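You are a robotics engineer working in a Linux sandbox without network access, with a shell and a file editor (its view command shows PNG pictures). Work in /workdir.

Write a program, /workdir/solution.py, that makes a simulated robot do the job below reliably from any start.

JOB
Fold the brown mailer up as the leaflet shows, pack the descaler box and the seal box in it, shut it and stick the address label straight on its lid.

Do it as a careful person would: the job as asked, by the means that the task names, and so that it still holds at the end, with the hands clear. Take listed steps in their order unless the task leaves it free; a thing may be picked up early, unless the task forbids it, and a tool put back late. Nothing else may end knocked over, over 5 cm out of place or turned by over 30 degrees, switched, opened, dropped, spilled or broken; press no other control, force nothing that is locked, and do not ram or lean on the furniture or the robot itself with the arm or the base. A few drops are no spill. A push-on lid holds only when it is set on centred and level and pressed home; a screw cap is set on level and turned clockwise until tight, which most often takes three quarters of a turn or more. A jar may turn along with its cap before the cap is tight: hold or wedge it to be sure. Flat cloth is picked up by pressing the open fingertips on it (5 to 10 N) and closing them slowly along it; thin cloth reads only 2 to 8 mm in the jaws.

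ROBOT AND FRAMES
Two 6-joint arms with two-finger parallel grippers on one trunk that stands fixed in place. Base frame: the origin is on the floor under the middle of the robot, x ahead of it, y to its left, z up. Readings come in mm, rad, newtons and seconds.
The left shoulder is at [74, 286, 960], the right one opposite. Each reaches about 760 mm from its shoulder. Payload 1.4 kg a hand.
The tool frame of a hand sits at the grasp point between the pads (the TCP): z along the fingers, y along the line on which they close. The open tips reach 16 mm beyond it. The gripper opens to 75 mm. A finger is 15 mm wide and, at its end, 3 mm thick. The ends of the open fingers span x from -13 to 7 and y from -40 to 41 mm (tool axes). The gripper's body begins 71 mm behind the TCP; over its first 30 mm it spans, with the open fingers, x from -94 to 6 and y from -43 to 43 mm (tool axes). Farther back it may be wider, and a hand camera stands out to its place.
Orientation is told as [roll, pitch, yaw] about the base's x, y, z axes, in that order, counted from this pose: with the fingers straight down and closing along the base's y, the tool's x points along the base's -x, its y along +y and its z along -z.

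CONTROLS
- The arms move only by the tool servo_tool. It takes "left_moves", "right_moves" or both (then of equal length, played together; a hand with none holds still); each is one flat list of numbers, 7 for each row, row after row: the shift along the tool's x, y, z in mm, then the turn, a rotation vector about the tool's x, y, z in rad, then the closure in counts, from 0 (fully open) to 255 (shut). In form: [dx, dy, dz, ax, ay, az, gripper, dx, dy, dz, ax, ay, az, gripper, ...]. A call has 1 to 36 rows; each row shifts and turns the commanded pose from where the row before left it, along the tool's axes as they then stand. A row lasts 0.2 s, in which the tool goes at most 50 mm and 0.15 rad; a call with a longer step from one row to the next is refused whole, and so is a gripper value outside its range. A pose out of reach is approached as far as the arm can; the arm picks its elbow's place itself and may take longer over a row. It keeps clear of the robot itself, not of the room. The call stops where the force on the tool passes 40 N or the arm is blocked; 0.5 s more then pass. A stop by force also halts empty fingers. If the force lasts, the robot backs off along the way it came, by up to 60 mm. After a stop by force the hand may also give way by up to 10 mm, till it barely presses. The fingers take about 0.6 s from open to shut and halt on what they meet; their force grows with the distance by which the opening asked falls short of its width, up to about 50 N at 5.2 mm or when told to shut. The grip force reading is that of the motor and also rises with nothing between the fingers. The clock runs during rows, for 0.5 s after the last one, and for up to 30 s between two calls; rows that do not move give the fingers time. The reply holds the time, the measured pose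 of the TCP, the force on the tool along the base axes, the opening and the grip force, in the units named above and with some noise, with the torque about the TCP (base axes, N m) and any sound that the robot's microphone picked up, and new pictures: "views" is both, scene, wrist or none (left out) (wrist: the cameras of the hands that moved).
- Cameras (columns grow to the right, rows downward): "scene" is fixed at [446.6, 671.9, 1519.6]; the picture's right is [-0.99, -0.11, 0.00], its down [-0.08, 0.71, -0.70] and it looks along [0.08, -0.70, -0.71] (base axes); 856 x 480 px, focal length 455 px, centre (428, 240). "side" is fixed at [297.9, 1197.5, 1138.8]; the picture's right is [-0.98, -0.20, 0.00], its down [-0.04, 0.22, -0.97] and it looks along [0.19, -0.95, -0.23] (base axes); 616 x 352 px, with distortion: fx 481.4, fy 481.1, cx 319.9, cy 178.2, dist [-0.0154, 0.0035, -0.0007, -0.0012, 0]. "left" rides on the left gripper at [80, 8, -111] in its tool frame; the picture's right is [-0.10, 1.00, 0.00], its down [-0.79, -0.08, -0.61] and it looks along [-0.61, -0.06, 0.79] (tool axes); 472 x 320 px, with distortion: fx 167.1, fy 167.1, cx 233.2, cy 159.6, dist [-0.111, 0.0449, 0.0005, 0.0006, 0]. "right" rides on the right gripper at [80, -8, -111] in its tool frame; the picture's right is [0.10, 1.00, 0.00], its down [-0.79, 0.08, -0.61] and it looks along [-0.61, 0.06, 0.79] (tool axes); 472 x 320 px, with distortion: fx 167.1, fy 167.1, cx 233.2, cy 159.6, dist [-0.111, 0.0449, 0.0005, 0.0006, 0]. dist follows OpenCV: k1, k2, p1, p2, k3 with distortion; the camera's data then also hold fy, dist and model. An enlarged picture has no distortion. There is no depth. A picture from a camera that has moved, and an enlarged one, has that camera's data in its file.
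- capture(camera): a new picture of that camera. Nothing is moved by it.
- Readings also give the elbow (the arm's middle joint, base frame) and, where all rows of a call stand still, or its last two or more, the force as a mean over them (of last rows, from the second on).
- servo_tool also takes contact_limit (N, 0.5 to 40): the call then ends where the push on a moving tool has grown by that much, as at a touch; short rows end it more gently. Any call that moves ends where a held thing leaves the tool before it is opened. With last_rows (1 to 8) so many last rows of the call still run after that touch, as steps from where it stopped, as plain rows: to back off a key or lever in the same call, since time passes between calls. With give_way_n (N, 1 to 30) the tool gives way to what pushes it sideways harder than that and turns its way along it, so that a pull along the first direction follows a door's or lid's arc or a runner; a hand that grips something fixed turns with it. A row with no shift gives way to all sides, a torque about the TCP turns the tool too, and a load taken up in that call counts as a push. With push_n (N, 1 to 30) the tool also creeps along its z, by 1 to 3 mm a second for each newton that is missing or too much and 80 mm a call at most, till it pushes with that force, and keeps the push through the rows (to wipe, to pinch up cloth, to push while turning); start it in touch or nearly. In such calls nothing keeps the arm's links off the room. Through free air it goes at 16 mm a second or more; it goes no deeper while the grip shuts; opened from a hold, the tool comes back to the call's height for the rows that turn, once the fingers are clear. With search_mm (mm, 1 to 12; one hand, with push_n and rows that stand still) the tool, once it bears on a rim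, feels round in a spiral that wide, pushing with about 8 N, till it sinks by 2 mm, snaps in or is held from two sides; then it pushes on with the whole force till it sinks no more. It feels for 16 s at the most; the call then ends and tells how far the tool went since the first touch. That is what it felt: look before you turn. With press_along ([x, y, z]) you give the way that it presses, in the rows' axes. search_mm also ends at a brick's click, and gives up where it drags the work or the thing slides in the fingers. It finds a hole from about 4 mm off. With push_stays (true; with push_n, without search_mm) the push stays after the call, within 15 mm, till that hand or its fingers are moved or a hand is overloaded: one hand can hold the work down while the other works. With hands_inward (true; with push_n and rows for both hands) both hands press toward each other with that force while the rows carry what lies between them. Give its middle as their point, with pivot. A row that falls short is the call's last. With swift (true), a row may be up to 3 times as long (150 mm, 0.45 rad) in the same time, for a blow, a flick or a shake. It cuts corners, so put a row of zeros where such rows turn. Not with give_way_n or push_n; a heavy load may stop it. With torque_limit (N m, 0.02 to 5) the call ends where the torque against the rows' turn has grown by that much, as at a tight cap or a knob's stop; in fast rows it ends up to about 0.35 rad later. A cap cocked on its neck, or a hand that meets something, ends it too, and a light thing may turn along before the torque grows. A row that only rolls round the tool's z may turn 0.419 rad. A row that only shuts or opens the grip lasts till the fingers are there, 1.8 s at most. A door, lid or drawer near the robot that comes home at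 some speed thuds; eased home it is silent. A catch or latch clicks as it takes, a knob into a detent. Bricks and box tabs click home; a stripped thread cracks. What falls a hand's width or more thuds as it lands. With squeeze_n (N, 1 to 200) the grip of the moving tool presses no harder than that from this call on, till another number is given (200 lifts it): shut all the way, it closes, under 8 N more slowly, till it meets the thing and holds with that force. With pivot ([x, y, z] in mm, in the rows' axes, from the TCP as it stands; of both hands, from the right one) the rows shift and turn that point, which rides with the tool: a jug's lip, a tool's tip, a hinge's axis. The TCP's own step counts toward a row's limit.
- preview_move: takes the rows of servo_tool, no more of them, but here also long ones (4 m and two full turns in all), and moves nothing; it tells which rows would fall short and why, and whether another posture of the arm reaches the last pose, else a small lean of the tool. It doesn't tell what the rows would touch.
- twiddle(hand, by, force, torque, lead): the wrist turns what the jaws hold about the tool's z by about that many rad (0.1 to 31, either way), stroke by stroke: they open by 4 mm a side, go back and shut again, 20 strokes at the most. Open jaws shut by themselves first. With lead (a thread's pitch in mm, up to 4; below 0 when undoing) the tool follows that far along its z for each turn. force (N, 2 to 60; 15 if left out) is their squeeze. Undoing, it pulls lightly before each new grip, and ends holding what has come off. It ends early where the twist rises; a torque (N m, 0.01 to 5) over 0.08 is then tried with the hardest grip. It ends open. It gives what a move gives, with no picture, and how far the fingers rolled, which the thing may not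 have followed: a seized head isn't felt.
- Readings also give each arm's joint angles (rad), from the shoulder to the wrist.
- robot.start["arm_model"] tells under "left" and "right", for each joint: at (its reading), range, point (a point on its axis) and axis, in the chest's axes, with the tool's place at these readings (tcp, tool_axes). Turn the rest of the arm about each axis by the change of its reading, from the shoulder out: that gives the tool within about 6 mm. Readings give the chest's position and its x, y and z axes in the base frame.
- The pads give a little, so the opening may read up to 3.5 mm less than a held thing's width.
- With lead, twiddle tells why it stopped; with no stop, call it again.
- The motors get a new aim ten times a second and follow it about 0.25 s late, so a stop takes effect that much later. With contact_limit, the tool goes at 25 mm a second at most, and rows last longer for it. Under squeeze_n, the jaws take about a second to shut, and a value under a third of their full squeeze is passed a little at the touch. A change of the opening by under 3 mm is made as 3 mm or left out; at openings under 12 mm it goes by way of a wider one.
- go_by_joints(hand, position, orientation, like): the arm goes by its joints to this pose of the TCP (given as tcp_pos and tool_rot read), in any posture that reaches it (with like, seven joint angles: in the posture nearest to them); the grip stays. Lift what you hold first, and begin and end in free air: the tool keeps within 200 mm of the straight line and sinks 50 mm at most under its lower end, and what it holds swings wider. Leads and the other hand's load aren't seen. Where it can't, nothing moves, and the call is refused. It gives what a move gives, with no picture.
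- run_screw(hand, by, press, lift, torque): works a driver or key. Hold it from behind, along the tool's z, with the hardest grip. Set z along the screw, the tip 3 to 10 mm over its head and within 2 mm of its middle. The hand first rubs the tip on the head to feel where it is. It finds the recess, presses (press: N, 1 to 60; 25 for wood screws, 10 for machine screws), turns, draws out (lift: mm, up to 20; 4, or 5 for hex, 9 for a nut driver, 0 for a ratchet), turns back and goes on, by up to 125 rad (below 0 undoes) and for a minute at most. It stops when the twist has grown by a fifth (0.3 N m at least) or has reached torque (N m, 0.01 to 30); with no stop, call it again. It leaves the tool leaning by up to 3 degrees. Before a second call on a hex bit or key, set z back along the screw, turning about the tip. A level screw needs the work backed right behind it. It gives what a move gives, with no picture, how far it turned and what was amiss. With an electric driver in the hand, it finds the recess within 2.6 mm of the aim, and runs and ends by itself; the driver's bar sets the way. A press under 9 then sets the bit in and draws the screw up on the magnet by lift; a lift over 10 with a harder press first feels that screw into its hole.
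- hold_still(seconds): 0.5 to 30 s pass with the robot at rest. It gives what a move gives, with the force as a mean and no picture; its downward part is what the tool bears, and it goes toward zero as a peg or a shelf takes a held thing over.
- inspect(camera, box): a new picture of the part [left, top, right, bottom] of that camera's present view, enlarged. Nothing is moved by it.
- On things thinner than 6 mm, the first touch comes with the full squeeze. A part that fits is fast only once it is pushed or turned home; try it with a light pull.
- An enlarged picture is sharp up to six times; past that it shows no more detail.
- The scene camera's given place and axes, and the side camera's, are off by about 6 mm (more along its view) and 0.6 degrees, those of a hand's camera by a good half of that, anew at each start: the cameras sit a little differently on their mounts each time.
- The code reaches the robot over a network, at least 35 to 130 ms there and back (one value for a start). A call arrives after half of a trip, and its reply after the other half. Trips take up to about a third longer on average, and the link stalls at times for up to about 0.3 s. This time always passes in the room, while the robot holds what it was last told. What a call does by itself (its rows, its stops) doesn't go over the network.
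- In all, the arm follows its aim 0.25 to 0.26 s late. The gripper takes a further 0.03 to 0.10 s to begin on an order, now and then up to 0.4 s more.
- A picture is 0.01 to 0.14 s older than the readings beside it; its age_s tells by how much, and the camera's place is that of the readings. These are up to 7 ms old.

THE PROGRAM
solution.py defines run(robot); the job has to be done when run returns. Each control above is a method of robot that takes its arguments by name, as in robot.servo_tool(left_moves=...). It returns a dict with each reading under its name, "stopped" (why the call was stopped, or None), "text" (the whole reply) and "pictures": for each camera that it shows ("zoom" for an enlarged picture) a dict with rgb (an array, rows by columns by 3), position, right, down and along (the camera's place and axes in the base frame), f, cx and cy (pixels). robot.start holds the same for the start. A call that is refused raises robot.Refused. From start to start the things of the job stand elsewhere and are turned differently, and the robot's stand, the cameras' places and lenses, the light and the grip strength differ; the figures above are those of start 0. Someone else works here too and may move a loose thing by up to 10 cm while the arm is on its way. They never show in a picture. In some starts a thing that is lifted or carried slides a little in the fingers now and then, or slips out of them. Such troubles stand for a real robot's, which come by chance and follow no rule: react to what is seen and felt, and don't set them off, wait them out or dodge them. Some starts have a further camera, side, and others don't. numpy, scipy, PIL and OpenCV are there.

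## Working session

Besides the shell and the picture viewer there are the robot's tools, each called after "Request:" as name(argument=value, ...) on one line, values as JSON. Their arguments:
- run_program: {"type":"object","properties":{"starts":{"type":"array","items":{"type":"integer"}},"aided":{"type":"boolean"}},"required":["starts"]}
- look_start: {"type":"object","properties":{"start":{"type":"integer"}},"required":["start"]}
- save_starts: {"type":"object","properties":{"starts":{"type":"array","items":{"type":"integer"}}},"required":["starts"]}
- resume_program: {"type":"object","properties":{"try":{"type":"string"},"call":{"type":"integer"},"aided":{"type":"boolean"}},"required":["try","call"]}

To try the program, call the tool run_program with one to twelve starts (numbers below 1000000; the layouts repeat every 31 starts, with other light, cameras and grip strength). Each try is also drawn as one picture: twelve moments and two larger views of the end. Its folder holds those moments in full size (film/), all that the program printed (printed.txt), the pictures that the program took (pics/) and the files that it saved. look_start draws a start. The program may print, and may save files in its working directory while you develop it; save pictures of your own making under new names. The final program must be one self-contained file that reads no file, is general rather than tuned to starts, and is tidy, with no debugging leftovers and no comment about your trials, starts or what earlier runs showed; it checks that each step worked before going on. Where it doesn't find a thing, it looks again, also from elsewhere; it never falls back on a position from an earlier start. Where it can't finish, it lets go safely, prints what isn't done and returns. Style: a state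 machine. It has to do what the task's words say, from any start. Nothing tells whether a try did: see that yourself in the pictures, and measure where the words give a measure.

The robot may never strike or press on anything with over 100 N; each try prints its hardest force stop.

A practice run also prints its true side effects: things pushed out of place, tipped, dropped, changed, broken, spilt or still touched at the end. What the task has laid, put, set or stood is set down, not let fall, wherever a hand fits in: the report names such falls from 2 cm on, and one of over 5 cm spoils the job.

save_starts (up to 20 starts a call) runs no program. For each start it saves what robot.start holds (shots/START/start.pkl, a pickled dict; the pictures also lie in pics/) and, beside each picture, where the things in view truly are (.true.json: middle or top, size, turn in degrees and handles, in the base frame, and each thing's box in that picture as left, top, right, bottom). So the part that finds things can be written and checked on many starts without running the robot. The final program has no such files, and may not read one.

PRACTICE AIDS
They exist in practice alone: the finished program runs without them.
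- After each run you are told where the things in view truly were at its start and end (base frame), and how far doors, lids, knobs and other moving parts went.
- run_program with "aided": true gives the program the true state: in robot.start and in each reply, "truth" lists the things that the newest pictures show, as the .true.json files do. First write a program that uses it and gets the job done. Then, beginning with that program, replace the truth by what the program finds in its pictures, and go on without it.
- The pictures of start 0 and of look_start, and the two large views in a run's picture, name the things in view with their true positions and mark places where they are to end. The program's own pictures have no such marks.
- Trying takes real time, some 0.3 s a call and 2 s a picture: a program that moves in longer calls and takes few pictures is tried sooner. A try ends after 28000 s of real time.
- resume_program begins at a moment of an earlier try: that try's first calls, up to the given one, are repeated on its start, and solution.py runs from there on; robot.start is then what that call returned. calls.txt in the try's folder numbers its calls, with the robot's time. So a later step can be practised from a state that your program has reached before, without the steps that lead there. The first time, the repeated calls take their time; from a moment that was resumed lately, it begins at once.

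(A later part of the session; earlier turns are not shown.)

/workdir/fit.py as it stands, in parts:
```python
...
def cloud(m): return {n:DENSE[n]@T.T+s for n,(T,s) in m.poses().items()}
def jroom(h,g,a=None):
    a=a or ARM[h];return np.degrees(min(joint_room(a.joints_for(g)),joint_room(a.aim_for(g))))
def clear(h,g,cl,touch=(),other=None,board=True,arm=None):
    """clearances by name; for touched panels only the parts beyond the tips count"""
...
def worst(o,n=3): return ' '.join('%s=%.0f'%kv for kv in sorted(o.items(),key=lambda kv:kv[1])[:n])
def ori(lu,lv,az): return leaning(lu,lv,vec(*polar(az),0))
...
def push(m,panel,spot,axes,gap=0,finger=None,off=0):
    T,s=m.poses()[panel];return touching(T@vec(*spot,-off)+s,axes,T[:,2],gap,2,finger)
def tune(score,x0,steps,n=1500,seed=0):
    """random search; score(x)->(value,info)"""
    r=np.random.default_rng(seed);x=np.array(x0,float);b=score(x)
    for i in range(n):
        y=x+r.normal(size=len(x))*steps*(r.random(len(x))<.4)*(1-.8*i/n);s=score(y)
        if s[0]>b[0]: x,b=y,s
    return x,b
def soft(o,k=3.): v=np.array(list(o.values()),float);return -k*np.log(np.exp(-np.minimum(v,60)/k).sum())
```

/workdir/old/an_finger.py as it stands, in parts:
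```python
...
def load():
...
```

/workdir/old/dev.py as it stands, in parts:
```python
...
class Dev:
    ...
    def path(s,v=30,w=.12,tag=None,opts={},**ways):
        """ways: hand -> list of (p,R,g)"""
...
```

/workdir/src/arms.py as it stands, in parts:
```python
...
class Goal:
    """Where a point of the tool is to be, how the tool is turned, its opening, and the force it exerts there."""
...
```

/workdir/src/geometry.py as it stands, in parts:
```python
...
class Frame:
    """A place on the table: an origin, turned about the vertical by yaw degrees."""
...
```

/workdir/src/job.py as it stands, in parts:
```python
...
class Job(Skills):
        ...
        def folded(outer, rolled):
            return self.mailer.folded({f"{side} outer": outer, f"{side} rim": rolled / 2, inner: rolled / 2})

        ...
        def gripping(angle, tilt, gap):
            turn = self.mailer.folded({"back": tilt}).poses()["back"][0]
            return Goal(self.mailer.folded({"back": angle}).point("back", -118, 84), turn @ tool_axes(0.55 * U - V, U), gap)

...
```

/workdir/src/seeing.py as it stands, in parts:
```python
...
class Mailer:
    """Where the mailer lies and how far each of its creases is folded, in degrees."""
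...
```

```bash
cd /workdir; cat src/seeing.py; cat mock.py; cat fit.py
```

```text
from cameras import *

# ---------------------------------------------------------------- seeing the folded mailer


def panel_edges(step=4.0):
    """For each panel, points round the edge of both its faces, and the way along the edge at each."""
    edges = {}
    for name, (*_, corners) in PANELS.items():
        points, ways = [], []
        for a, b in zip(corners, corners[1:] + corners[:1]):
            a, b = vec(*a, 0), vec(*b, 0)
            count = max(1, int(np.linalg.norm(b - a) / step))
            points += [a + (b - a) * (i + 0.5) / count for i in range(count)]
            ways += [unit(b - a)] * count
        edges[name] = np.vstack([points, points + CARD * Z]), np.vstack([ways, ways])
    return edges


def panel_rings():
    """Each panel's outline, with enough points on it to bend in a wide lens."""
    return {name: np.array([vec(*a, CARD / 2) + vec(*np.subtract(b, a), 0) * t
                            for a, b in zip(corners, corners[1:] + corners[:1]) for t in (0, 0.25, 0.5, 0.75)])
            for name, (*_, corners) in PANELS.items()}


def panel_grids(step=14.0):
    """Points spread over each panel."""
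    grid = np.mgrid[-240:240:step, -130:310:step].reshape(2, -1).T
    return {name: np.vstack([RINGS[name]] + [vec(*p, CARD / 2) for p in grid if cv2.pointPolygonTest(np.float32(corners), p, False) > 0])
            for name, (*_, corners) in PANELS.items()}


EDGES, RINGS = panel_edges(), panel_rings()
GRIDS = panel_grids()


class Mailer:
    """Where the mailer lies and how far each of its creases is folded, in degrees."""

    def __init__(self, place, angles=()):
        self.place, self.angles = place, {**dict.fromkeys(PANELS, 0.0), **dict(angles)}

    def changed(self, change, names):
        return Mailer(self.place.moved(*change[:3]), {**self.angles, **{n: self.angles[n] + d for n, d in zip(names, change[3:])}})

    def folded(self, angles, place=None):
        return Mailer(place or self.place, {**self.angles, **angles})

    def gripping(self, panel, spot, skew, gap=0.0):
        """The goal with a spot of a panel between the pads. The fingers point toward its crease and along skew,
        and their flat side faces away from skew."""
        turn, shift = self.poses()[panel]
        return Goal(turn @ vec(*spot, CARD / 2) + shift, turn @ tool_axes(skew - PANELS[panel][2], -skew), gap, np.zeros(3))

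    def poses(self):
        return {name: (self.place.axes @ turn, self.place(shift)) for name, (turn, shift) in panel_poses(self.angles).items()}

    def point(self, panel, u, v, w=CARD / 2):
        turn, shift = self.poses()[panel]
        return turn @ vec(u, v, w) + shift

    def edges(self):
        poses = self.poses()
        return (np.vstack([EDGES[name][0] @ turn.T + shift for name, (turn, shift) in poses.items()]),
                np.vstack([EDGES[name][1] @ turn.T for name, (turn, _) in poses.items()]))

    def spheres(self):
        points = np.vstack([GRIDS[name] @ turn.T + shift for name, (turn, shift) in self.poses().items()])
        return np.c_[points, np.full(len(points), 3.0)]

    def silhouette(self, camera, scale=1.0, faces=(0,)):
        mask = np.zeros([int(n * scale) for n in camera.image.shape[:2]], np.uint8)
        for name, (turn, shift) in self.poses().items():
            for w in faces:
                pixels = (camera.project((RINGS[name] + w * Z) @ turn.T + shift) + 0.5) * scale - 0.5
                cv2.fillPoly(mask, [np.int32(np.clip(pixels, -4000, 4000) * 16)], 1, shift=4)
        return mask


class View:
    """A camera in its true place, and which of its pixels the robot hides."""

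    def __init__(self, camera, hidden):
        self.camera, self.hidden, self.warmth = camera, np.uint8(hidden), camera.warmth()
        self.scale = 200 / camera.image.shape[1]
        size = [int(n * self.scale) for n in camera.image.shape[1::-1]]
        self.votes = cv2.resize((camera.card() - 0.5) * (hidden == 0), size, interpolation=cv2.INTER_AREA)

    def agreement(self, mailer):
        return float((self.votes * mailer.silhouette(self.camera, self.scale)).sum())


def search_mailer(views, mailer, doubts, drift):
    """Moves the mailer and its doubtful creases, step by smaller step, till its silhouette covers the card best."""
    names = list(doubts)
    spread = vec(drift, drift, drift / 2.5, *doubts.values())
    change = np.zeros(len(spread))

    def merit(x):
        return sum(view.agreement(mailer.changed(x, names)) for view in views) - 2 * ((x / spread) ** 2).sum()

    best = merit(change)
    for size in (1, 0.5, 0.25, 0.25, 0.12):
        for k in range(len(spread)):
            for trial in [change + np.eye(len(spread))[k] * spread[k] * size * t for t in (-2, -1, -0.5, 0.5, 1, 2)]:
                score = merit(trial)
                if score > best:
                    best, change = score, trial
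    return change, spread


def fit_mailer(views, mailer, doubts, drift=8.0):
    """The mailer as the views show it, the share of its outline found, and how sure each doubtful crease now is."""
    names = list(doubts)
    change, spread = search_mailer(views, mailer, doubts, drift)
    for reach in (6, 4, 3, 2):
        guess, found, expected = mailer.changed(change, names), [], 0
        points, ways = guess.edges()
        for view in views:
            cover = guess.silhouette(view.camera, 2.0, (-CARD / 2, CARD / 2))
            pixels, normals = view.camera.normals(points, ways)
            normals *= np.where(sample(cover, 2 * (pixels + 3 * normals) + 0.5) > 0, -1, 1)[:, None]
            covered = [sample(cover, 2 * (pixels + k * normals) + 0.5) > 0 for k in (-3, 0.9, 2, 4)]
            seen = covered[0] & ~np.any(covered[1:], 0) & view.camera.shows(pixels) & (sample(view.hidden, pixels) == 0)
            if seen.sum() > 10:
                edges, fall = find_edges(view.warmth, pixels[seen], normals[seen], reach)
                clear = fall > 0.2 * np.percentile(fall, 75)
                found.append((view.camera, np.flatnonzero(seen)[clear], edges[clear], normals[seen][clear]))
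                expected += seen.sum()
        if not found:
            return mailer, 0.0, doubts

        def misfit(x):
            points = mailer.changed(x, names).edges()[0]
            return np.concatenate([((camera.project(points[used]) - edges) * normals).sum(1)
                                   for camera, used, edges, normals in found] + [x / spread])

        fit = least_squares(misfit, change, loss="cauchy", f_scale=max(0.7, reach / 4), x_scale=spread, ftol=1e-4)
        change = fit.x
    sure = 2 * np.sqrt(np.diag(np.linalg.pinv(fit.jac.T @ fit.jac)))[3:]
    return mailer.changed(change, names), (abs(fit.fun[:-len(spread)]) < 1.5).sum() / expected, dict(zip(names, sure))


class Eyes:
    """Takes pictures and puts their cameras in their true places."""

    def __init__(self, hands):
        self.hands, self.robot = hands, hands.robot
        self.scene = Camera(self.robot.start["pictures"]["scene"])
        self.scene_error = np.zeros(6), self.scene.position

    def picture(self, name):
        return Camera(self.robot.capture(camera=name)["pictures"][name])

    def share_hidden(self, spheres):
        """How much of the table the spheres hide from the scene camera."""
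        rays = np.mgrid[220:700:30, -400:500:30, TABLE:TABLE + 1].reshape(3, -1).T - self.scene.position
        rays /= np.linalg.norm(rays, axis=1, keepdims=True)
        centres = spheres[:, :3] - self.scene.position
        return ((centres**2).sum(1) - (rays @ centres.T) ** 2 < (spheres[:, 3] + 15) ** 2).any(1).mean()

    def robot_mask(self, camera, sides):
        mask = np.zeros(camera.image.shape[:2], np.uint8)
        for arm in (self.hands[side] for side in sides):
            for sphere in arm_spheres(arm.side, arm.joints + arm.errors[:6], arm.gap):
                centre = sphere[:3] + arm.errors[6:9]
                depth = (centre - camera.position) @ camera.axes[:, 2]
                if depth > 1.5 * sphere[3]:
                    radius = (sphere[3] + 5) / depth * camera.focal[0] + 2
                    cv2.circle(mask, [int(v) for v in camera.project(centre)], int(radius), 1, -1)
        return mask

    def hand_view(self, side):
        arm, camera = self.hands[side], self.picture(side)
        true = true_camera(arm, camera, joints_of_picture(arm, camera), arm.errors)
        hidden = hand_mask(in_hand(camera, side, arm.errors[11:]), arm.gap) | self.robot_mask(true, set(SIGN) - {side})
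        return View(true, hidden | camera.dark(2))

    def scene_view(self, centre=None, half=300.0):
        if centre is None:
            camera = self.picture("scene")
        else:
            given = self.scene.moved(*self.scene_error)
            pixels = given.project(centre + half * np.array([X, -X, Y, -Y, 0.8 * Z]))
            size = vec(*self.scene.image.shape[1::-1])
            box = np.r_[np.clip(pixels.min(0), 0, size - 40), np.clip(pixels.max(0), 40, size)]
            camera = Camera(self.robot.inspect(camera="scene", box=[int(v) for v in box])["pictures"]["zoom"])
        camera = camera.moved(*self.scene_error)
        return View(camera, self.robot_mask(camera, SIGN) | camera.dark(2))
"""dry run: python3 mock.py START ; ideal arms, drawn pictures; reports clearances"""
import sys,glob,json,pickle,runpy,os; sys.path.insert(0,'/workdir/src')
import dev
from dev import *
class Mock:
    dry=True
    class Refused(Exception): pass
    def __init__(s,n):
        s.start=pickle.load(open(f'/workdir/shots/{n}/start.pkl','rb'));s.r=dict(s.start);s.k=0
        s.c={h:[*arm_points(h,Arm(h,s.r).joints)[:2],0] for h in SIGN};s.job=None
    def set(s,arms):
        s.c={h:[*arm_points(h,a.aim)[:2],255*(1-a.goal.gap/75)] for h,a in arms.items()}
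    def out(s):
        for h,c in s.c.items():
            p,R=c[:2]
            if s.job and h in s.loaded: p,R,_=arm_points(h,s.loaded[h])
            s.r[h+'_tcp_pos']=list(p);s.r[h+'_tool_rot']=list(Rotation.from_matrix(R*[-1,1,-1]).as_euler('xyz'));s.r[h+'_finger_gap']=75*(1-c[2]/255)
        return dict(s.r,stopped=None,text='')
    loaded={}
    def __getattr__(s,n): return lambda **k:s.out()
def play(self,steps,options):
    """ideal motion, with checks"""
    w={};job=JOB[0];job.spy.n+=1
    for goals in (dict(zip(steps,row)) for row in zip(*steps.values())):
        for h,g in goals.items():
            a=self[h];a.goal=g;a.trim=np.zeros(6);a.aim=a.aim_for(g);a.joints=a.joints_for(g);a.gap=max(g.gap,2.3)
            for q in(a.aim,a.joints):
                if joint_room(q)<.1: w[h+' reach']=min(w.get(h+' reach',(9,)),(round(joint_room(q),2),str(np.degrees(q).round())))
            if min(a.aim[4],np.pi-a.aim[4])<.2: w[h+' singular']=1
        def low(k,v,lim):
            if v<lim: w[k]=min(w.get(k,99),round(v))
        sp={h:arm_spheres(h,self[h].aim,self[h].gap) for h in SIGN};low('arms(aim)',gap_between(*sp.values()),5)
        for h in steps: low(h+' trunk',gap_to_trunk(sp[h]),0)
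        sp={h:arm_spheres(h,self[h].joints,self[h].gap) for h in SIGN};low('arms',gap_between(*sp.values()),5)
        for h in steps:
            g=goals[h];P=hand_points(g.gap)@g.axes.T+g.position;low(h+' table',min(P[:,2].min(),(sp[h][:29,2]-sp[h][:29,3]).min())-TABLE,-.5)
            low(h+' board',(np.hypot(np.maximum(sp[h][:,1]-20,0),np.maximum(sp[h][:,2]-830,0))-sp[h][:,3]).min() if getattr(job,'mind_board',True) else 9,0)
            if job.mailer:
                for name,(T,sh) in job.mailer.poses().items():
                    if name in getattr(job,'touching',()) or not any(abs(job.mailer.angles[k])>5 for k in chain(name)): continue
                    L=(sp[h][:,:3]-sh)@T;poly=np.float32(PANELS[name][3]);near=abs(L[:,2]-1.5)<sp[h][:,3]+1
                    for l,r in zip(L[near],sp[h][near,3]):
                        if r>11: low(h+' '+name,np.hypot(max(0,-cv2.pointPolygonTest(poly,(l[0],l[1]),True)),l[2]-1.5)-r-1.5,0)
    if w:
        f=[x for x in traceback.extract_stack() if x.filename.endswith(('job.py','solution.py','skills.py'))][-1];key=(f.name,f.lineno,tuple(w))
        if key not in SAID or os.environ.get('ALL'): print('MOCK',f.name,f.lineno,w,file=sys.stderr)
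        SAID.add(key)
SAID=set()
def chain(n): return [] if n is None else [n]+chain(PANELS[n][0])
def hand_points(gap):
    P=[(x,s*(gap/2+y),z) for s in(-1,1) for x,z,t in((7,16,3),(-7,16,3),(-22,-3,8),(-44,-23,15),(-64,-36,20),(-101,-47,25),(7,-50,25),(7,-70,27),(-94,-70,27)) for y in(0,t)]
    return np.array(P+[(x,y,z) for x in(-94,6) for y in(-43,43) for z in(-71,-101)]+[(x,y,z) for x in(70,105) for y in(-22,22) for z in(-100,-136)],float)
JOB=[]
if __name__=='__main__':
    Hands.play=play;Hands.settle=lambda *a,**k:None;Arm.correct=lambda *a,**k:None;Hands.wait=lambda *a,**k:None
    init=Dev.__init__
    def init2(s,r): init(s,r);JOB.append(s)
    Dev.__init__=init2;n=int(sys.argv[1]) if len(sys.argv)>1 else 0
    def fb(s): s.park('left','right');x,y,a=json.load(open('/workdir/truepose.json'))[n];s.mailer=Mailer(Frame(x,y,np.degrees(a)))
    Dev.find_blank=fb
    def cal(s):
        for h in SIGN:
            G=s.calibration_goals(h,11)
            for g in G: s.swing(h,g)
            s.park(h)
        s.misses=0
    Dev.calibrate=cal;Dev.crush=lambda *a,**k:None
    os.makedirs('/tmp/mock',exist_ok=True);os.chdir('/tmp/mock')
    if not os.environ.get('V'): sys.stdout=open('out.txt','w')
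    try: runpy.run_path('/workdir/solution.py')['run'](Mock(n))
    finally:
        sys.stdout.flush();print('mock done',[l for l in open('out.txt') if 'TROUBLE' in l],file=sys.stderr)
"""offline clearance model + orientation search"""
import sys; sys.path.insert(0,'/workdir/src')
from dev import *
from scipy.spatial import ConvexHull
import itertools
S0=pickle.load(open('/workdir/shots/0/start.pkl','rb'));ARM={h:Arm(h,S0) for h in SIGN}
PROF=[(16,-7,3),(-3,-22,9),(-23,-44,16),(-36,-64,20),(-47,-101,24),(-71,-101,27)]
FV=[np.array([(x,y,z) for z,xb,t in (a,b) for x in (7,xb) for y in (0,t)],float) for a,b in zip(PROF,PROF[1:])]
def box(x,y,z): return np.array(list(itertools.product(x,y,z)),float)
def cyl(x,r,z): return np.array([(x+r*np.cos(a),r*np.sin(a),k) for a in np.arange(8)*np.pi/4 for k in z])
BV=[box((-94,6),(-43,43),(-71,-101)),cyl(-43,31,(-101,-200)),box((0,80),(-10,10),(-108,-128)),box((72,107),(-22,22),(-100,-138))]
def eq(v): return np.unique(ConvexHull(v).equations.round(5),axis=0)
FE=[eq(v) for v in FV];BE=[eq(v) for v in BV]
def hand_sd(g,P,part=None):
    L=(P-g.position)@g.axes;F=L.copy();F[:,1]=abs(F[:,1])-g.gap/2
    d=[(F@e[:,:3].T+e[:,3]).max(1) for e in FE]+[(L@e[:,:3].T+e[:,3]).max(1) for e in BE]
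    return np.min(d if part is None else [d[i] for i in part],0)
def hand_verts(g):
    F=np.vstack(FV)+[0,g.gap/2,0];return np.vstack([F,F*[1,-1,1]]+BV)@g.axes.T+g.position
def dense(step=5.):
    o={};grid=np.mgrid[-240:240:step,-130:310:step].reshape(2,-1).T
    for n,(*_,c) in PANELS.items():
        e=EDGES[n][0];o[n]=np.vstack([e[:len(e)//2]+1.5*Z]+[vec(*p,1.5) for p in grid if cv2.pointPolygonTest(np.float32(c),p,False)>0])
    return o
DENSE=dense()
def cloud(m): return {n:DENSE[n]@T.T+s for n,(T,s) in m.poses().items()}
def jroom(h,g,a=None):
    a=a or ARM[h];return np.degrees(min(joint_room(a.joints_for(g)),joint_room(a.aim_for(g))))
def clear(h,g,cl,touch=(),other=None,board=True,arm=None):
    """clearances by name; for touched panels only the parts beyond the tips count"""
    a=arm or ARM[h];q=a.joints_for(g);o={'joint':jroom(h,g,a)};sp=arm_spheres(h,q,g.gap);V_=hand_verts(g)
    far=np.linalg.norm(V_-g.position,axis=1)>np.hypot(g.gap/2+10,30)
    o['table']=min(V_[far,2].min(),(sp[:22,2]-sp[:22,3]).min())-TABLE;o['trunk']=gap_to_trunk(sp)+15
    if board: o['board']=(np.hypot(np.maximum(sp[:,1]-22,0),np.maximum(sp[:,2]-830,0))-sp[:,3]).min()
    for n,P in cl.items():
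        if P[:,2].max()<TABLE+5: continue
        near=P[np.linalg.norm(P-g.position,axis=1)<260]
        if n in touch: near=near[np.linalg.norm(near-g.point,axis=1)>20]
        d=hand_sd(g,near).min()-1.5 if len(near) else 99
        o[n]=min(d*3+6 if n in touch else d,(np.linalg.norm(P[::6,None]-sp[None,:22,:3],axis=2)-sp[:22,3]).min())
    if other is not None: o['arms']=gap_between(sp,arm_spheres(OTHER[h],ARM[OTHER[h]].joints_for(other),other.gap))+8
    return o
def worst(o,n=3): return ' '.join('%s=%.0f'%kv for kv in sorted(o.items(),key=lambda kv:kv[1])[:n])
def ori(lu,lv,az): return leaning(lu,lv,vec(*polar(az),0))
def search(h,make,m,touch=(),other=None,lus=range(-60,61,15),lvs=range(-60,61,15),azs=range(0,360,30),top=6,board=True,states=None):
    """make(axes,state)->goal ; states: list of mailers"""
    states=states or [m];cls=[cloud(s) for s in states];res=[]
    for lu,lv,az in itertools.product(lus,lvs,azs):
        gs=[make(s.place.axes@ori(lu,lv,az),s) for s in states]
        if min(jroom(h,g) for g in gs)<3: continue
        o={}
        for g,cl in zip(gs,cls):
            for k,v in clear(h,g,cl,touch,other,board).items(): o[k]=min(o.get(k,999),v)
            if min(o.values())<-8: break
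        res.append((min(o.values())+.05*sum(min(v,30) for v in sorted(o.values())[:4]),(lu,lv,az),o))
    for s,k,o in sorted(res,key=lambda r:-r[0])[:top]: print('  ',k,worst(o,4))
def but(m,**a): return Mailer(m.place,{**m.angles,**{k.replace('_',' '):v for k,v in a.items()}})
def push(m,panel,spot,axes,gap=0,finger=None,off=0):
    T,s=m.poses()[panel];return touching(T@vec(*spot,-off)+s,axes,T[:,2],gap,2,finger)
def tune(score,x0,steps,n=1500,seed=0):
    """random search; score(x)->(value,info)"""
    r=np.random.default_rng(seed);x=np.array(x0,float);b=score(x)
    for i in range(n):
        y=x+r.normal(size=len(x))*steps*(r.random(len(x))<.4)*(1-.8*i/n);s=score(y)
        if s[0]>b[0]: x,b=y,s
    return x,b
def soft(o,k=3.): v=np.array(list(o.values()),float);return -k*np.log(np.exp(-np.minimum(v,60)/k).sum())
```

```bash
cd /workdir; cat src/cameras.py; cat /tmp/t.py; ls runs | tail -20; ls runs/059*/ runs/059*/film
```

```text
from arms import *
from mailer import *

# ---------------------------------------------------------------- cameras


class Camera:
    """A picture and the place from which it was taken."""

    def __init__(self, picture):
        self.image = picture["rgb"].astype(np.float32)
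        self.position = vec(*picture["position"])
        u, _, vt = np.linalg.svd(np.array([picture["right"], picture["down"], picture["along"]], float).T)
        self.axes = u @ vt
        self.focal = vec(picture["f"], picture.get("fy", picture["f"]))
        self.centre = vec(picture["cx"], picture["cy"]) - 0.5
        self.lens = np.zeros(5) if picture.get("dist") is None else vec(*picture["dist"])

    def placed(self, position, axes):
        other = object.__new__(Camera)
        vars(other).update(vars(self), position=position, axes=axes)
        return other

    def moved(self, change, pivot):
        turn = rotation(change[3:])
        return self.placed(pivot + turn @ (self.position - pivot) + change[:3], turn @ self.axes)

    def project(self, points):
        local = (points - self.position) @ self.axes
        depth = np.maximum(local[..., 2], 1e-3)
        x, y = local[..., 0] / depth, local[..., 1] / depth
        k1, k2, p1, p2, _ = self.lens
        r = np.minimum(x * x + y * y, 9)
        k = 1 + k1 * r + k2 * r * r
        return np.stack([x * k + 2 * p1 * x * y + p2 * (r + 2 * x * x),
                         y * k + p1 * (r + 2 * y * y) + 2 * p2 * x * y], -1) * self.focal + self.centre

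    def shows(self, pixels, border=3):
        return ((pixels > border) & (pixels < vec(*self.image.shape[1::-1]) - 1 - border)).all(-1)

    def normals(self, points, ways):
        """Pixels of edge points, and the picture's direction to the right of the way along the edge."""
        pixels = self.project(points)
        normals = (self.project(points + 0.1 * ways) - pixels)[:, ::-1] * [-1, 1]
        return pixels, normals / (np.linalg.norm(normals, axis=1, keepdims=True) + 1e-9)

    def warmth(self):
        return self.image[..., 0] - self.image[..., 2]

    def card(self):
        """How much each pixel looks like brown card: about 1 on card, 0 on the table and on dark things."""
        red, green, blue = cv2.GaussianBlur(self.image, (0, 0), 1).transpose(2, 0, 1)
        tint = (red - blue) / (red + green + blue + 30)
        browns = tint[(tint > 0.1) & (tint < 0.25)]
        level = np.percentile(browns, 70) if browns.size > 300 else 0.16
        return np.clip((tint - level + 0.1) / 0.05, 0, 1)

    def dark(self, grow=3):
        value = cv2.GaussianBlur(self.image.max(2), (0, 0), 1)
        return cv2.dilate(np.uint8(value < 0.42 * np.percentile(value, 85)), np.ones((2 * grow + 1,) * 2)) > 0


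def sample(image, pixels):
    return map_coordinates(image, [pixels[..., 1], pixels[..., 0]], order=1, mode="nearest")


def find_edges(image, pixels, normals, reach):
    """Along each normal, the place where the image falls most steeply, and how steeply."""
    steps = np.arange(-reach - 2, reach + 2.01, 0.5)
    line = pixels[:, None] + steps[:, None] * normals[:, None]
    beside = (normals[:, ::-1] * [1, -1])[:, None]
    fall = -2 * gaussian_filter1d(sum(sample(image, line + k * beside) for k in (-1, 0, 1)) / 3, 1.6, axis=1, order=1)
    best, rows = 4 + np.argmax(fall[:, 4:-4], 1), np.arange(len(pixels))
    a, b, c = (fall[rows, best + k] for k in (-1, 0, 1))
    offsets = steps[best] + 0.5 * np.clip(0.5 * (a - c) / np.minimum(a - 2 * b + c, -1e-6), -1, 1)
    return pixels + offsets[:, None] * normals, b


def fit_camera(camera, image, points, ways, pivot, spread, reaches, hidden):
    """The change of the camera's pose that lays known edges on those in the image, its covariance, and the share found."""
    change = np.zeros(6)
    for reach in reaches:
        pixels, normals = camera.moved(change, pivot).normals(points, ways)
        seen = camera.shows(pixels) & (sample(hidden, pixels) == 0)
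        if seen.sum() < 40:
            return None
        edges, fall = find_edges(image, pixels[seen], normals[seen], reach)
        clear = fall > 0.3 * np.percentile(fall, 75)
        used, edges, normals = points[seen][clear], edges[clear], normals[seen][clear]

        def misfit(x):
            return np.r_[((camera.moved(x, pivot).project(used) - edges) * normals).sum(1), 0.3 * x / spread]

        fit = least_squares(misfit, change, loss="cauchy", f_scale=max(0.3, reach / 6), x_scale=spread)
        change = fit.x
    return change, 0.25 * np.linalg.inv(fit.jac.T @ fit.jac), (abs(fit.fun[:-6]) < 0.6).sum() / seen.sum()


def on_table(camera, image, left, far, size, step, height=TABLE):
    """The image as seen from above: rows run toward the robot from x = far, columns to its right from y = left."""
    rows, columns = np.mgrid[:size[0], :size[1]]
    pixels = camera.project(np.stack([far - rows * step, left - columns * step, np.full(size, height)], -1)).astype(np.float32)
    return cv2.remap(image, pixels[..., 0], pixels[..., 1], cv2.INTER_LINEAR)


def find_blank(camera):
    """Where the flat blank lies, and how well its shape matches (about 1 at best)."""
    step, left, far, half = 5.0, 1050.0, 1150.0, 66
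    card = on_table(camera, camera.card(), left, far, (280, 340), step)
    best = (-1, None)
    for yaw in range(-180, 180, 3):
        shape = np.zeros((2 * half + 1,) * 2, np.float32)
        for *_, corners in PANELS.values():
            flat = np.array(corners) @ about(Z, yaw)[:2, :2].T
            cv2.fillPoly(shape, [np.int32(np.round(half - flat[:, ::-1] / step))], 1)
        ring = cv2.dilate(shape, np.ones((9, 9))) - shape
        _, score, _, (column, row) = cv2.minMaxLoc(cv2.matchTemplate(card, shape / shape.sum() - ring / ring.sum(), cv2.TM_CCORR))
        if score > best[0]:
            best = score, Frame(far - (row + half) * step, left - (column + half) * step, yaw)
    score, place = best
    points, ways = blank_outline()
    for reach in (5, 3, 2):
        pixels, normals = camera.normals(place(points), ways @ place.axes.T)
        edges, fall = find_edges(camera.warmth(), pixels, normals, reach)
        clear = camera.shows(pixels) & (fall > 0.3 * np.percentile(fall, 75))
        place = place.moved(*least_squares(lambda x: ((camera.project(place.moved(*x)(points)) - edges) * normals).sum(1)[clear],
                                           np.zeros(3), loss="soft_l1").x)
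    return place, score


# ---------------------------------------------------------------- calibration against the flat blank

CAMERA_PLACE = {"left": vec(80.3, 7.8, -111.6), "right": vec(80.3, -7.8, -110.5)}
CAMERA_AXES = {side: np.array([[0.0973 * s, 0.9953, 0], [-0.7871, 0.0769 * s, -0.6121], [-0.6092, 0.0596 * s, 0.7908]]).T
               for side, s in SIGN.items()}
FINGER_INSIDE = [(3, 37.5, 14.5), (-4, 37.5, 15.1), (-13, 37.5, 7.1), (-22, 37.5, -5.2), (-33, 37.5, -23.2), (-44, 37.5, -39.6)]
FINGER_OUTSIDE = [(7, 54.0, -38), (7, 48.4, -25), (7, 43.4, -12), (7, 41.9, -3), (7, 40.5, 5), (7, 38.8, 13)]
ERROR_SPREAD = vec(0.025, 0.015, 0.015, 0.04, 0.04, 0.04, 10, 2, 3, 0.008, 0.008, 0.6, 0.6, 0.8, 0.004, 0.004, 0.004)


def in_hand(camera, side, mount):
    """A hand's camera in the axes of its tool."""
    return camera.placed(CAMERA_PLACE[side], CAMERA_AXES[side]).moved(mount, TIP)


def joints_of_picture(arm, camera):
    axes = camera.axes @ CAMERA_AXES[arm.side].T
    return arm.bent(arm_joints(arm.side, camera.position - axes @ CAMERA_PLACE[arm.side], axes))


def true_camera(arm, camera, joints, errors):
    position, axes = arm.pose_at(joints, errors)
    local = in_hand(camera, arm.side, errors[11:])
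    return camera.placed(position + axes @ local.position, axes @ local.axes)


def hand_mask(camera, gap):
    """The pixels that a hand hides from its own camera, which is given in the tool's axes."""
    mask = np.zeros(camera.image.shape[:2], np.uint8)
    parts = [[(x, y, z) for x in (-94, 8) for y in (-46, 46) for z in (-101, -62)],
             [(x, y, z) for x in (-72, -14) for y in (-30, 30) for z in (-135, -100)]]
    for s in (-1, 1):
        parts.append([(x, s * (gap / 2 + y), z) for x, z, thick in ((7, 16, 3), (-7, 16, 3), (7, -55, 27), (-60, -40, 20), (7, -75, 27))
                      for y in (0, thick)])
    for part in parts:
        cv2.fillConvexPoly(mask, cv2.convexHull(np.int32(camera.project(np.array(part, float)).round())), 1)
    return cv2.dilate(mask, np.ones((7, 7)))


def fit_mount(side, camera):
    """How the camera sits on its hand, from the outline of the open fingers."""
    points, ways = [], []
    for line in map(np.array, (FINGER_INSIDE, FINGER_OUTSIDE)):
        for outline in (line[::-1], line * [1, -1, 1]):
            for a, b in zip(outline, outline[1:]):
                points += [a + (b - a) * t for t in (0.125, 0.375, 0.625, 0.875)]
                ways += [unit(b - a)] * 4
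    fit = fit_camera(in_hand(camera, side, np.zeros(6)), -camera.image.mean(2), np.array(points), -np.array(ways), TIP,
                     vec(3, 3, 4, 0.006, 0.006, 0.006), (9, 6, 4, 2, 2), np.zeros(camera.image.shape[:2], np.uint8))
    return fit[0] if fit and fit[2] > 0.7 else None


def locate_camera(camera, place, hidden, pivot):
    """Where a hand's camera truly is, from the flat blank in its picture: that pose and its covariance."""
    points, ways = blank_outline()
    points, ways = place(points), ways @ place.axes.T
    card, hidden = cv2.GaussianBlur(camera.card(), (0, 0), 2), np.uint8(hidden | camera.dark())
    best = (-np.inf, None)
    for pan in np.radians(np.arange(-9, 9.1, 1.5)):
        for tilt in np.radians(np.arange(-9, 9.1, 1.5)):
            trial = camera.placed(camera.position, camera.axes @ rotation([tilt, pan, 0]))
            pixels, normals = trial.normals(points, ways)
            seen = camera.shows(pixels) & (sample(hidden, pixels) == 0)
            score = (sample(card, pixels - 5 * normals) - sample(card, pixels + 5 * normals))[seen].sum()
            best = max(best, (score, trial), key=lambda pair: pair[0])
    fit = fit_camera(best[1], camera.warmth(), points, ways, pivot, vec(10, 10, 10, 0.05, 0.05, 0.05), (12, 8, 5, 3, 2), hidden)
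    return (best[1].moved(fit[0], pivot), fit[1]) if fit and fit[2] > 0.6 else None


def fit_arms(hands, sightings, mounts, place):
    """Sets the arms' errors so that they explain the sightings, each a camera's pose in the blank's axes.
    Returns where the blank then lies, and what remains unexplained of each sighting in mm."""
    slack = np.diag(vec(0.5, 0.5, 0.5, 0.002, 0.002, 0.002) ** 2)
    weights = [np.linalg.inv(np.linalg.cholesky(covariance + slack)) for *_, covariance in sightings]
    expected = np.concatenate([np.r_[np.zeros(11), mounts[side]] for side in mounts] + [np.zeros(3)])
    spread = np.r_[np.tile(ERROR_SPREAD, len(mounts)), 100, 100, 10]

    def misses(x):
        errors, blank = dict(zip(mounts, x[:-3].reshape(-1, 17))), place.moved(*x[-3:])
        for side, joints, pivot, seen, _ in sightings:
            model = true_camera(hands[side], seen, joints, errors[side])
            turn = blank.axes.T @ model.axes @ seen.axes.T
            shift = blank.local(model.position) + turn @ (pivot - seen.position) - pivot
            yield np.r_[blank.axes @ shift, blank.axes @ rotation_vector(turn)]

    start = np.concatenate([np.r_[hands[side].errors[:11], mounts[side]] for side in mounts] + [np.zeros(3)])
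    x = least_squares(lambda x: np.concatenate([w @ miss for w, miss in zip(weights, misses(x))] + [(x - expected) / spread]),
                      start, x_scale=spread, loss="soft_l1", f_scale=2.5, ftol=1e-4).x
    for side, errors in zip(mounts, x[:-3].reshape(-1, 17)):
        hands[side].errors = errors
    return place.moved(*x[-3:]), np.array([np.linalg.norm(miss[:3]) for miss in misses(x)])
import sys; sys.path.insert(0,'/workdir')
from fit import *
n,st,arms,ey=pickle.load(open('/workdir/runs/059_start0/cp_F.pkl','rb'));m0=st['mailer'];ARM.update(arms)
base={'back':90,'front':90,'lid':-4,**{f'{s} {w} ear':-36 for s in SIGN for w in('front','back')}}
place=Frame(412,300,-92)
m=Mailer(place,base);hold=m.gripping('front',(-62,-101),.27*U)
for first in (0,1):
 for ear,sv,other in (('right back ear',1,'right front ear'),('right front ear',-1,'right back ear')):
  mm=m if first else m.folded({other:82})
  for ang,x0s in ((-36,((-55,0,280),(-20,25,340))),(30,((-45,0,255),(-25,45,320))),(90,((-45,35,240),(-40,30,300),(-45,0,350))),(152,((-45,45,215),(-45,0,350),(-40,20,260)))):
    s=mm.folded({ear:ang});cl=cloud(s);out=[]
    def score(x):
        g=push(s,ear,(141,sv*(61.5+np.clip(x[3],20,38))),place.axes@ori(*x[:3]),off=12 if ang<0 else 0);o=clear('right',g,cl,(ear,),hold);return soft(o),o
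    for x0 in x0s:
        x,(v,o)=tune(score,(*x0,28),vec(6,6,10,3),150);out.append('%s %s'%(x.round().astype(int),worst(o,2)))
    print('first' if first else 'second',ear[6:11],ang,' | '.join(out))
040_start0
041_start0
042_start0
043_start0
044_start0
045_start0
046_start0
047_start0
048_start0
049_start0
050_start0
051_start0
052_start0
053_start0
054_start0
055_start0
056_start0
057_start0
058_start0
059_start0
runs/059_start0/:
calls.txt
cp_F.pkl
film
film.png
log.pkl
ov_0194_v0.png
ov_0194_v1.png
ov_0194_v2.png
ov_0229_v0.png
ov_0229_v1.png
ov_0229_v2.png
pics
printed.txt
solution.py

runs/059_start0/film:
00_308s.png
01_308s.png
02_326s.png
03_326s.png
04_344s.png
05_344s.png
06_362s.png
07_362s.png
08_381s.png
09_381s.png
10_384s.png
11_384s.png
```

View /workdir/runs/059_start0/film.png

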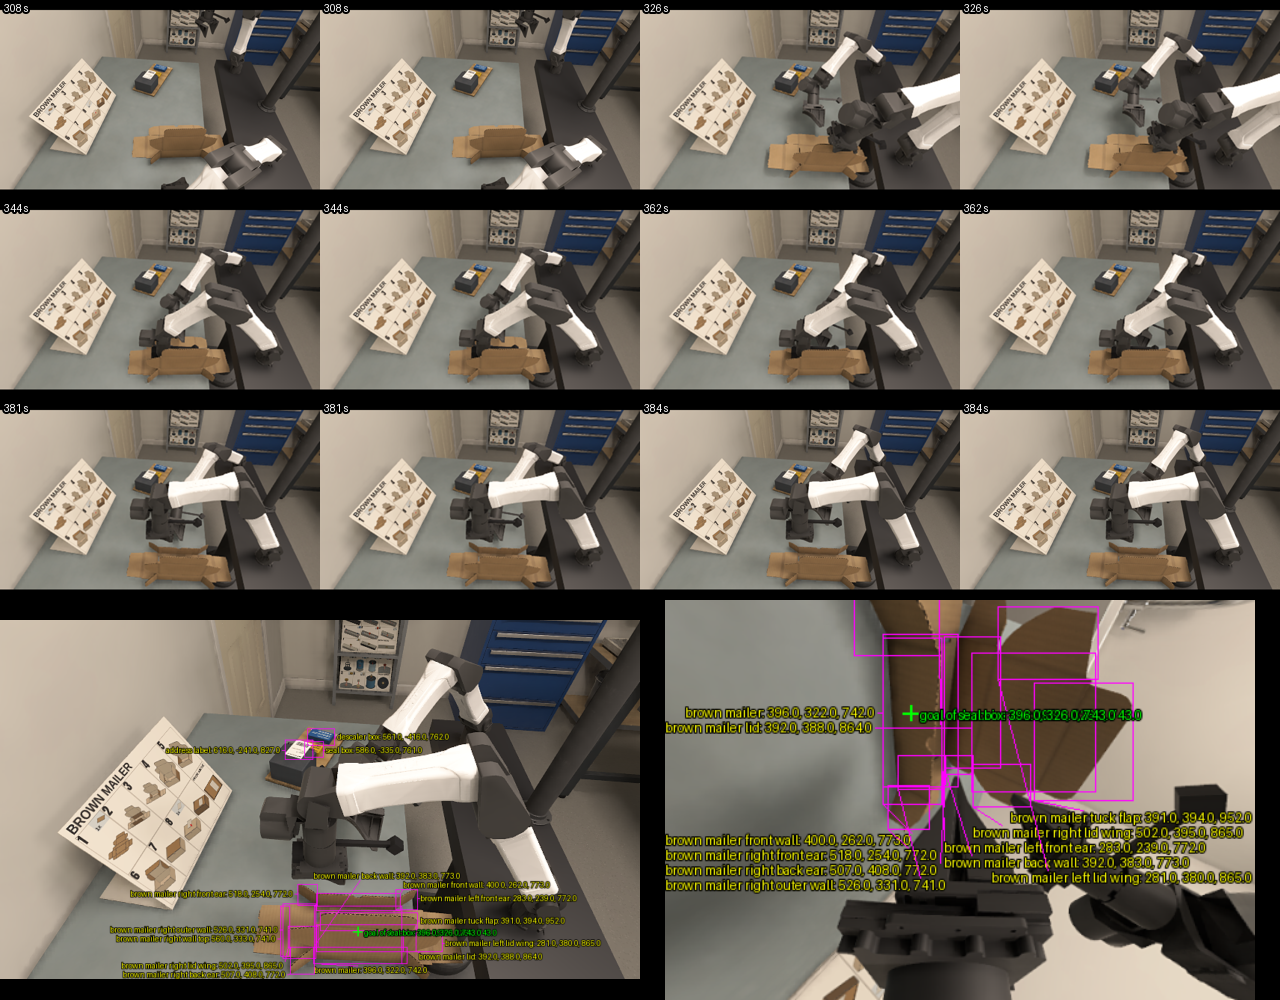

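```bash
cd /workdir; cat > /tmp/t.py <<'EOF'
import sys; sys.path.insert(0,'/workdir')
from fit import *
n,st,arms,ey=pickle.load(open('/workdir/runs/059_start0/cp_F.pkl','rb'));m0=st['mailer'];ARM.update(arms)
base={'back':90,'front':90,'lid':-4,**{f'{s} {w} ear':-36 for s in SIGN for w in('front','back')}}
place=Frame(412,300,-92)
m=Mailer(place,base);hold=m.gripping('front',(-62,-101),.27*U)
KN=(-36,40,100,155);ANG=(-36,-36,0,40,70,100,130,155)
def opt(ear,sv,mm,x0s):
    S=[mm.folded({ear:a}) for a in ANG];C=[cloud(s) for s in S]
    def score(x):
        K=x.reshape(4,4);o={}
        for i,(a,s,cl) in enumerate(zip(ANG,S,C)):
            p=[np.interp(a,KN,K[:,j]) for j in range(4)]
            g=push(s,ear,(141,sv*(61.5+np.clip(p[3],22,36))),place.axes@ori(*p[:3]),off=14 if i==0 else 0)
            for k,v in clear('right',g,cl,(ear,),hold).items(): o['%s@%d'%(k,a)]=v
        return soft(o)-.012*abs(np.diff(K[:,:3],axis=0)).sum()-.1*abs(np.diff(K[:,3])).sum(),o
    for x0 in x0s:
        x,(v,o)=tune(score,np.ravel(x0),np.tile(vec(4,4,8,2),4),260);print(ear,'%.1f'%v,x.reshape(4,4).round().astype(int).tolist(),worst(o,4),flush=True)
if sys.argv[1]=='f': opt('right front ear',-1,m,[[(-30,20,355,30),(-35,20,350,30),(-47,2,357,27),(-49,-19,366,27)],[(-57,9,300,32),(-45,0,255,31),(-48,30,240,30),(-59,20,249,27)]])
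else: opt('right back ear',1,m.folded({'right front ear':84}),[[(-59,14,292,36),(-52,5,285,36),(-49,18,348,36),(-45,20,395,36)],[(-59,14,290,34),(-52,2,270,32),(-51,27,248,24),(-48,42,220,24)]])
EOF
(time python3 /tmp/t.py f) 2>&1 | grep -v '^$' & python3 /tmp/t.py b; wait
```

```text
right back ear -8.8 [[-55, 21, 287, 35], [-52, 9, 292, 35], [-53, 18, 358, 35], [-52, 18, 402, 36]] right wing@70=-7 right front ear@100=5 right front ear@130=6 right front ear@155=10
right front ear 1.4 [[-16, 25, 375, 33], [-30, 38, 330, 34], [-51, 9, 350, 29], [-49, -18, 361, 27]] board@70=10 front@155=11 right front ear@130=11 right front ear@70=11
right front ear 4.8 [[-47, 4, 262, 31], [-44, 8, 243, 33], [-45, 41, 239, 33], [-63, 23, 244, 33]] front@155=8 right wing@155=11 right wing@130=13 right front ear@155=17
real	0m17.779s
user	0m17.404s
sys	0m0.084s
right back ear -5.0 [[-53, 16, 286, 31], [-51, 16, 289, 31], [-58, 11, 239, 30], [-50, 33, 200, 30]] right front ear@130=-1 right front ear@155=3 right wing@155=3 joint@155=3
```

```bash
cd /workdir; cat > /tmp/t.py <<'EOF'
import sys; sys.path.insert(0,'/workdir')
from fit import *
n,st,arms,ey=pickle.load(open('/workdir/runs/059_start0/cp_F.pkl','rb'));m0=st['mailer'];ARM.update(arms)
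base={'back':90,'front':90,'lid':-4,**{f'{s} {w} ear':-36 for s in SIGN for w in('front','back')}}
E=('right front ear','right back ear')
for place in (Frame(412,300,-92),Frame(412,290,-80)):
 m=Mailer(place,base);hold=m.gripping('front',(-62,-101),.27*U)
 print(place.yaw,'holder',jroom('left',hold))
 for az in (180,360):
  for lean in (35,45,52):
   out=[]
   for u,gap,ang in ((135,60,55),(95,60,90),(70,60,130),(52,66,152)):
    s=m.folded(dict.fromkeys(E,ang));g=Goal(place(u,0,40),place.axes@ori(-lean,0,az),gap)
    o=clear('right',g,cloud(s),(),hold);out.append(worst(o,3).replace('right ',''))
   print(az,lean,' | '.join(out))
EOF
python3 /tmp/t.py
```

```text
-92.0 holder 11.616104980217619
180 35 joint=-26 front ear=6 back ear=6 | joint=-29 back ear=-3 front ear=-3 | joint=-31 front ear=-3 back ear=-3 | joint=-32 back ear=-2 front ear=-2
180 45 joint=-28 board=3 front ear=5 | joint=-32 back ear=-3 front ear=-3 | joint=-33 back ear=-3 front ear=-3 | joint=-34 back ear=-1 front ear=-1
180 52 joint=-31 board=-14 table=-1 | joint=-34 back ear=-3 front ear=-3 | joint=-36 front ear=-2 back ear=-2 | joint=-37 table=-1 back ear=-0
360 35 board=-9 back ear=6 front ear=6 | back ear=-4 front ear=-4 wing=6 | back ear=-4 front ear=-4 joint=3 | back ear=-2 front ear=-2 joint=3
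360 45 board=-22 front ear=7 back ear=7 | front ear=-4 back ear=-4 wing=6 | back ear=-5 front ear=-5 wing=5 | back ear=-2 front ear=-2 wing=2
360 52 board=-22 front ear=8 back ear=8 | back ear=-3 front ear=-3 wing=6 | front ear=-4 back ear=-4 wing=5 | back ear=-2 front ear=-2 wing=2
-80.0 holder 28.232086459009768
180 35 joint=-8 board=5 front ear=6 | joint=-12 front ear=-3 back ear=-3 | joint=-15 front ear=-3 back ear=-3 | joint=-16 front ear=-2 back ear=-2
180 45 joint=-10 board=-1 front ear=5 | joint=-15 front ear=-3 back ear=-3 | joint=-17 front ear=-3 back ear=-3 | joint=-19 front ear=-1 back ear=-1
180 52 board=-19 joint=-13 table=-1 | joint=-17 front ear=-3 back ear=-3 | joint=-20 back ear=-2 front ear=-2 | joint=-22 table=-1 front ear=-0
360 35 board=-11 front ear=6 back ear=6 | back ear=-4 front ear=-4 joint=3 | back ear=-4 front ear=-4 joint=3 | front ear=-2 back ear=-2 joint=3
360 45 board=-22 front ear=7 back ear=7 | front ear=-4 back ear=-4 wing=6 | front ear=-5 back ear=-5 joint=5 | front ear=-2 back ear=-2 wing=2
360 52 board=-22 front ear=8 back ear=8 | front ear=-3 back ear=-3 wing=6 | front ear=-4 back ear=-4 wing=5 | front ear=-2 back ear=-2 wing=2
```

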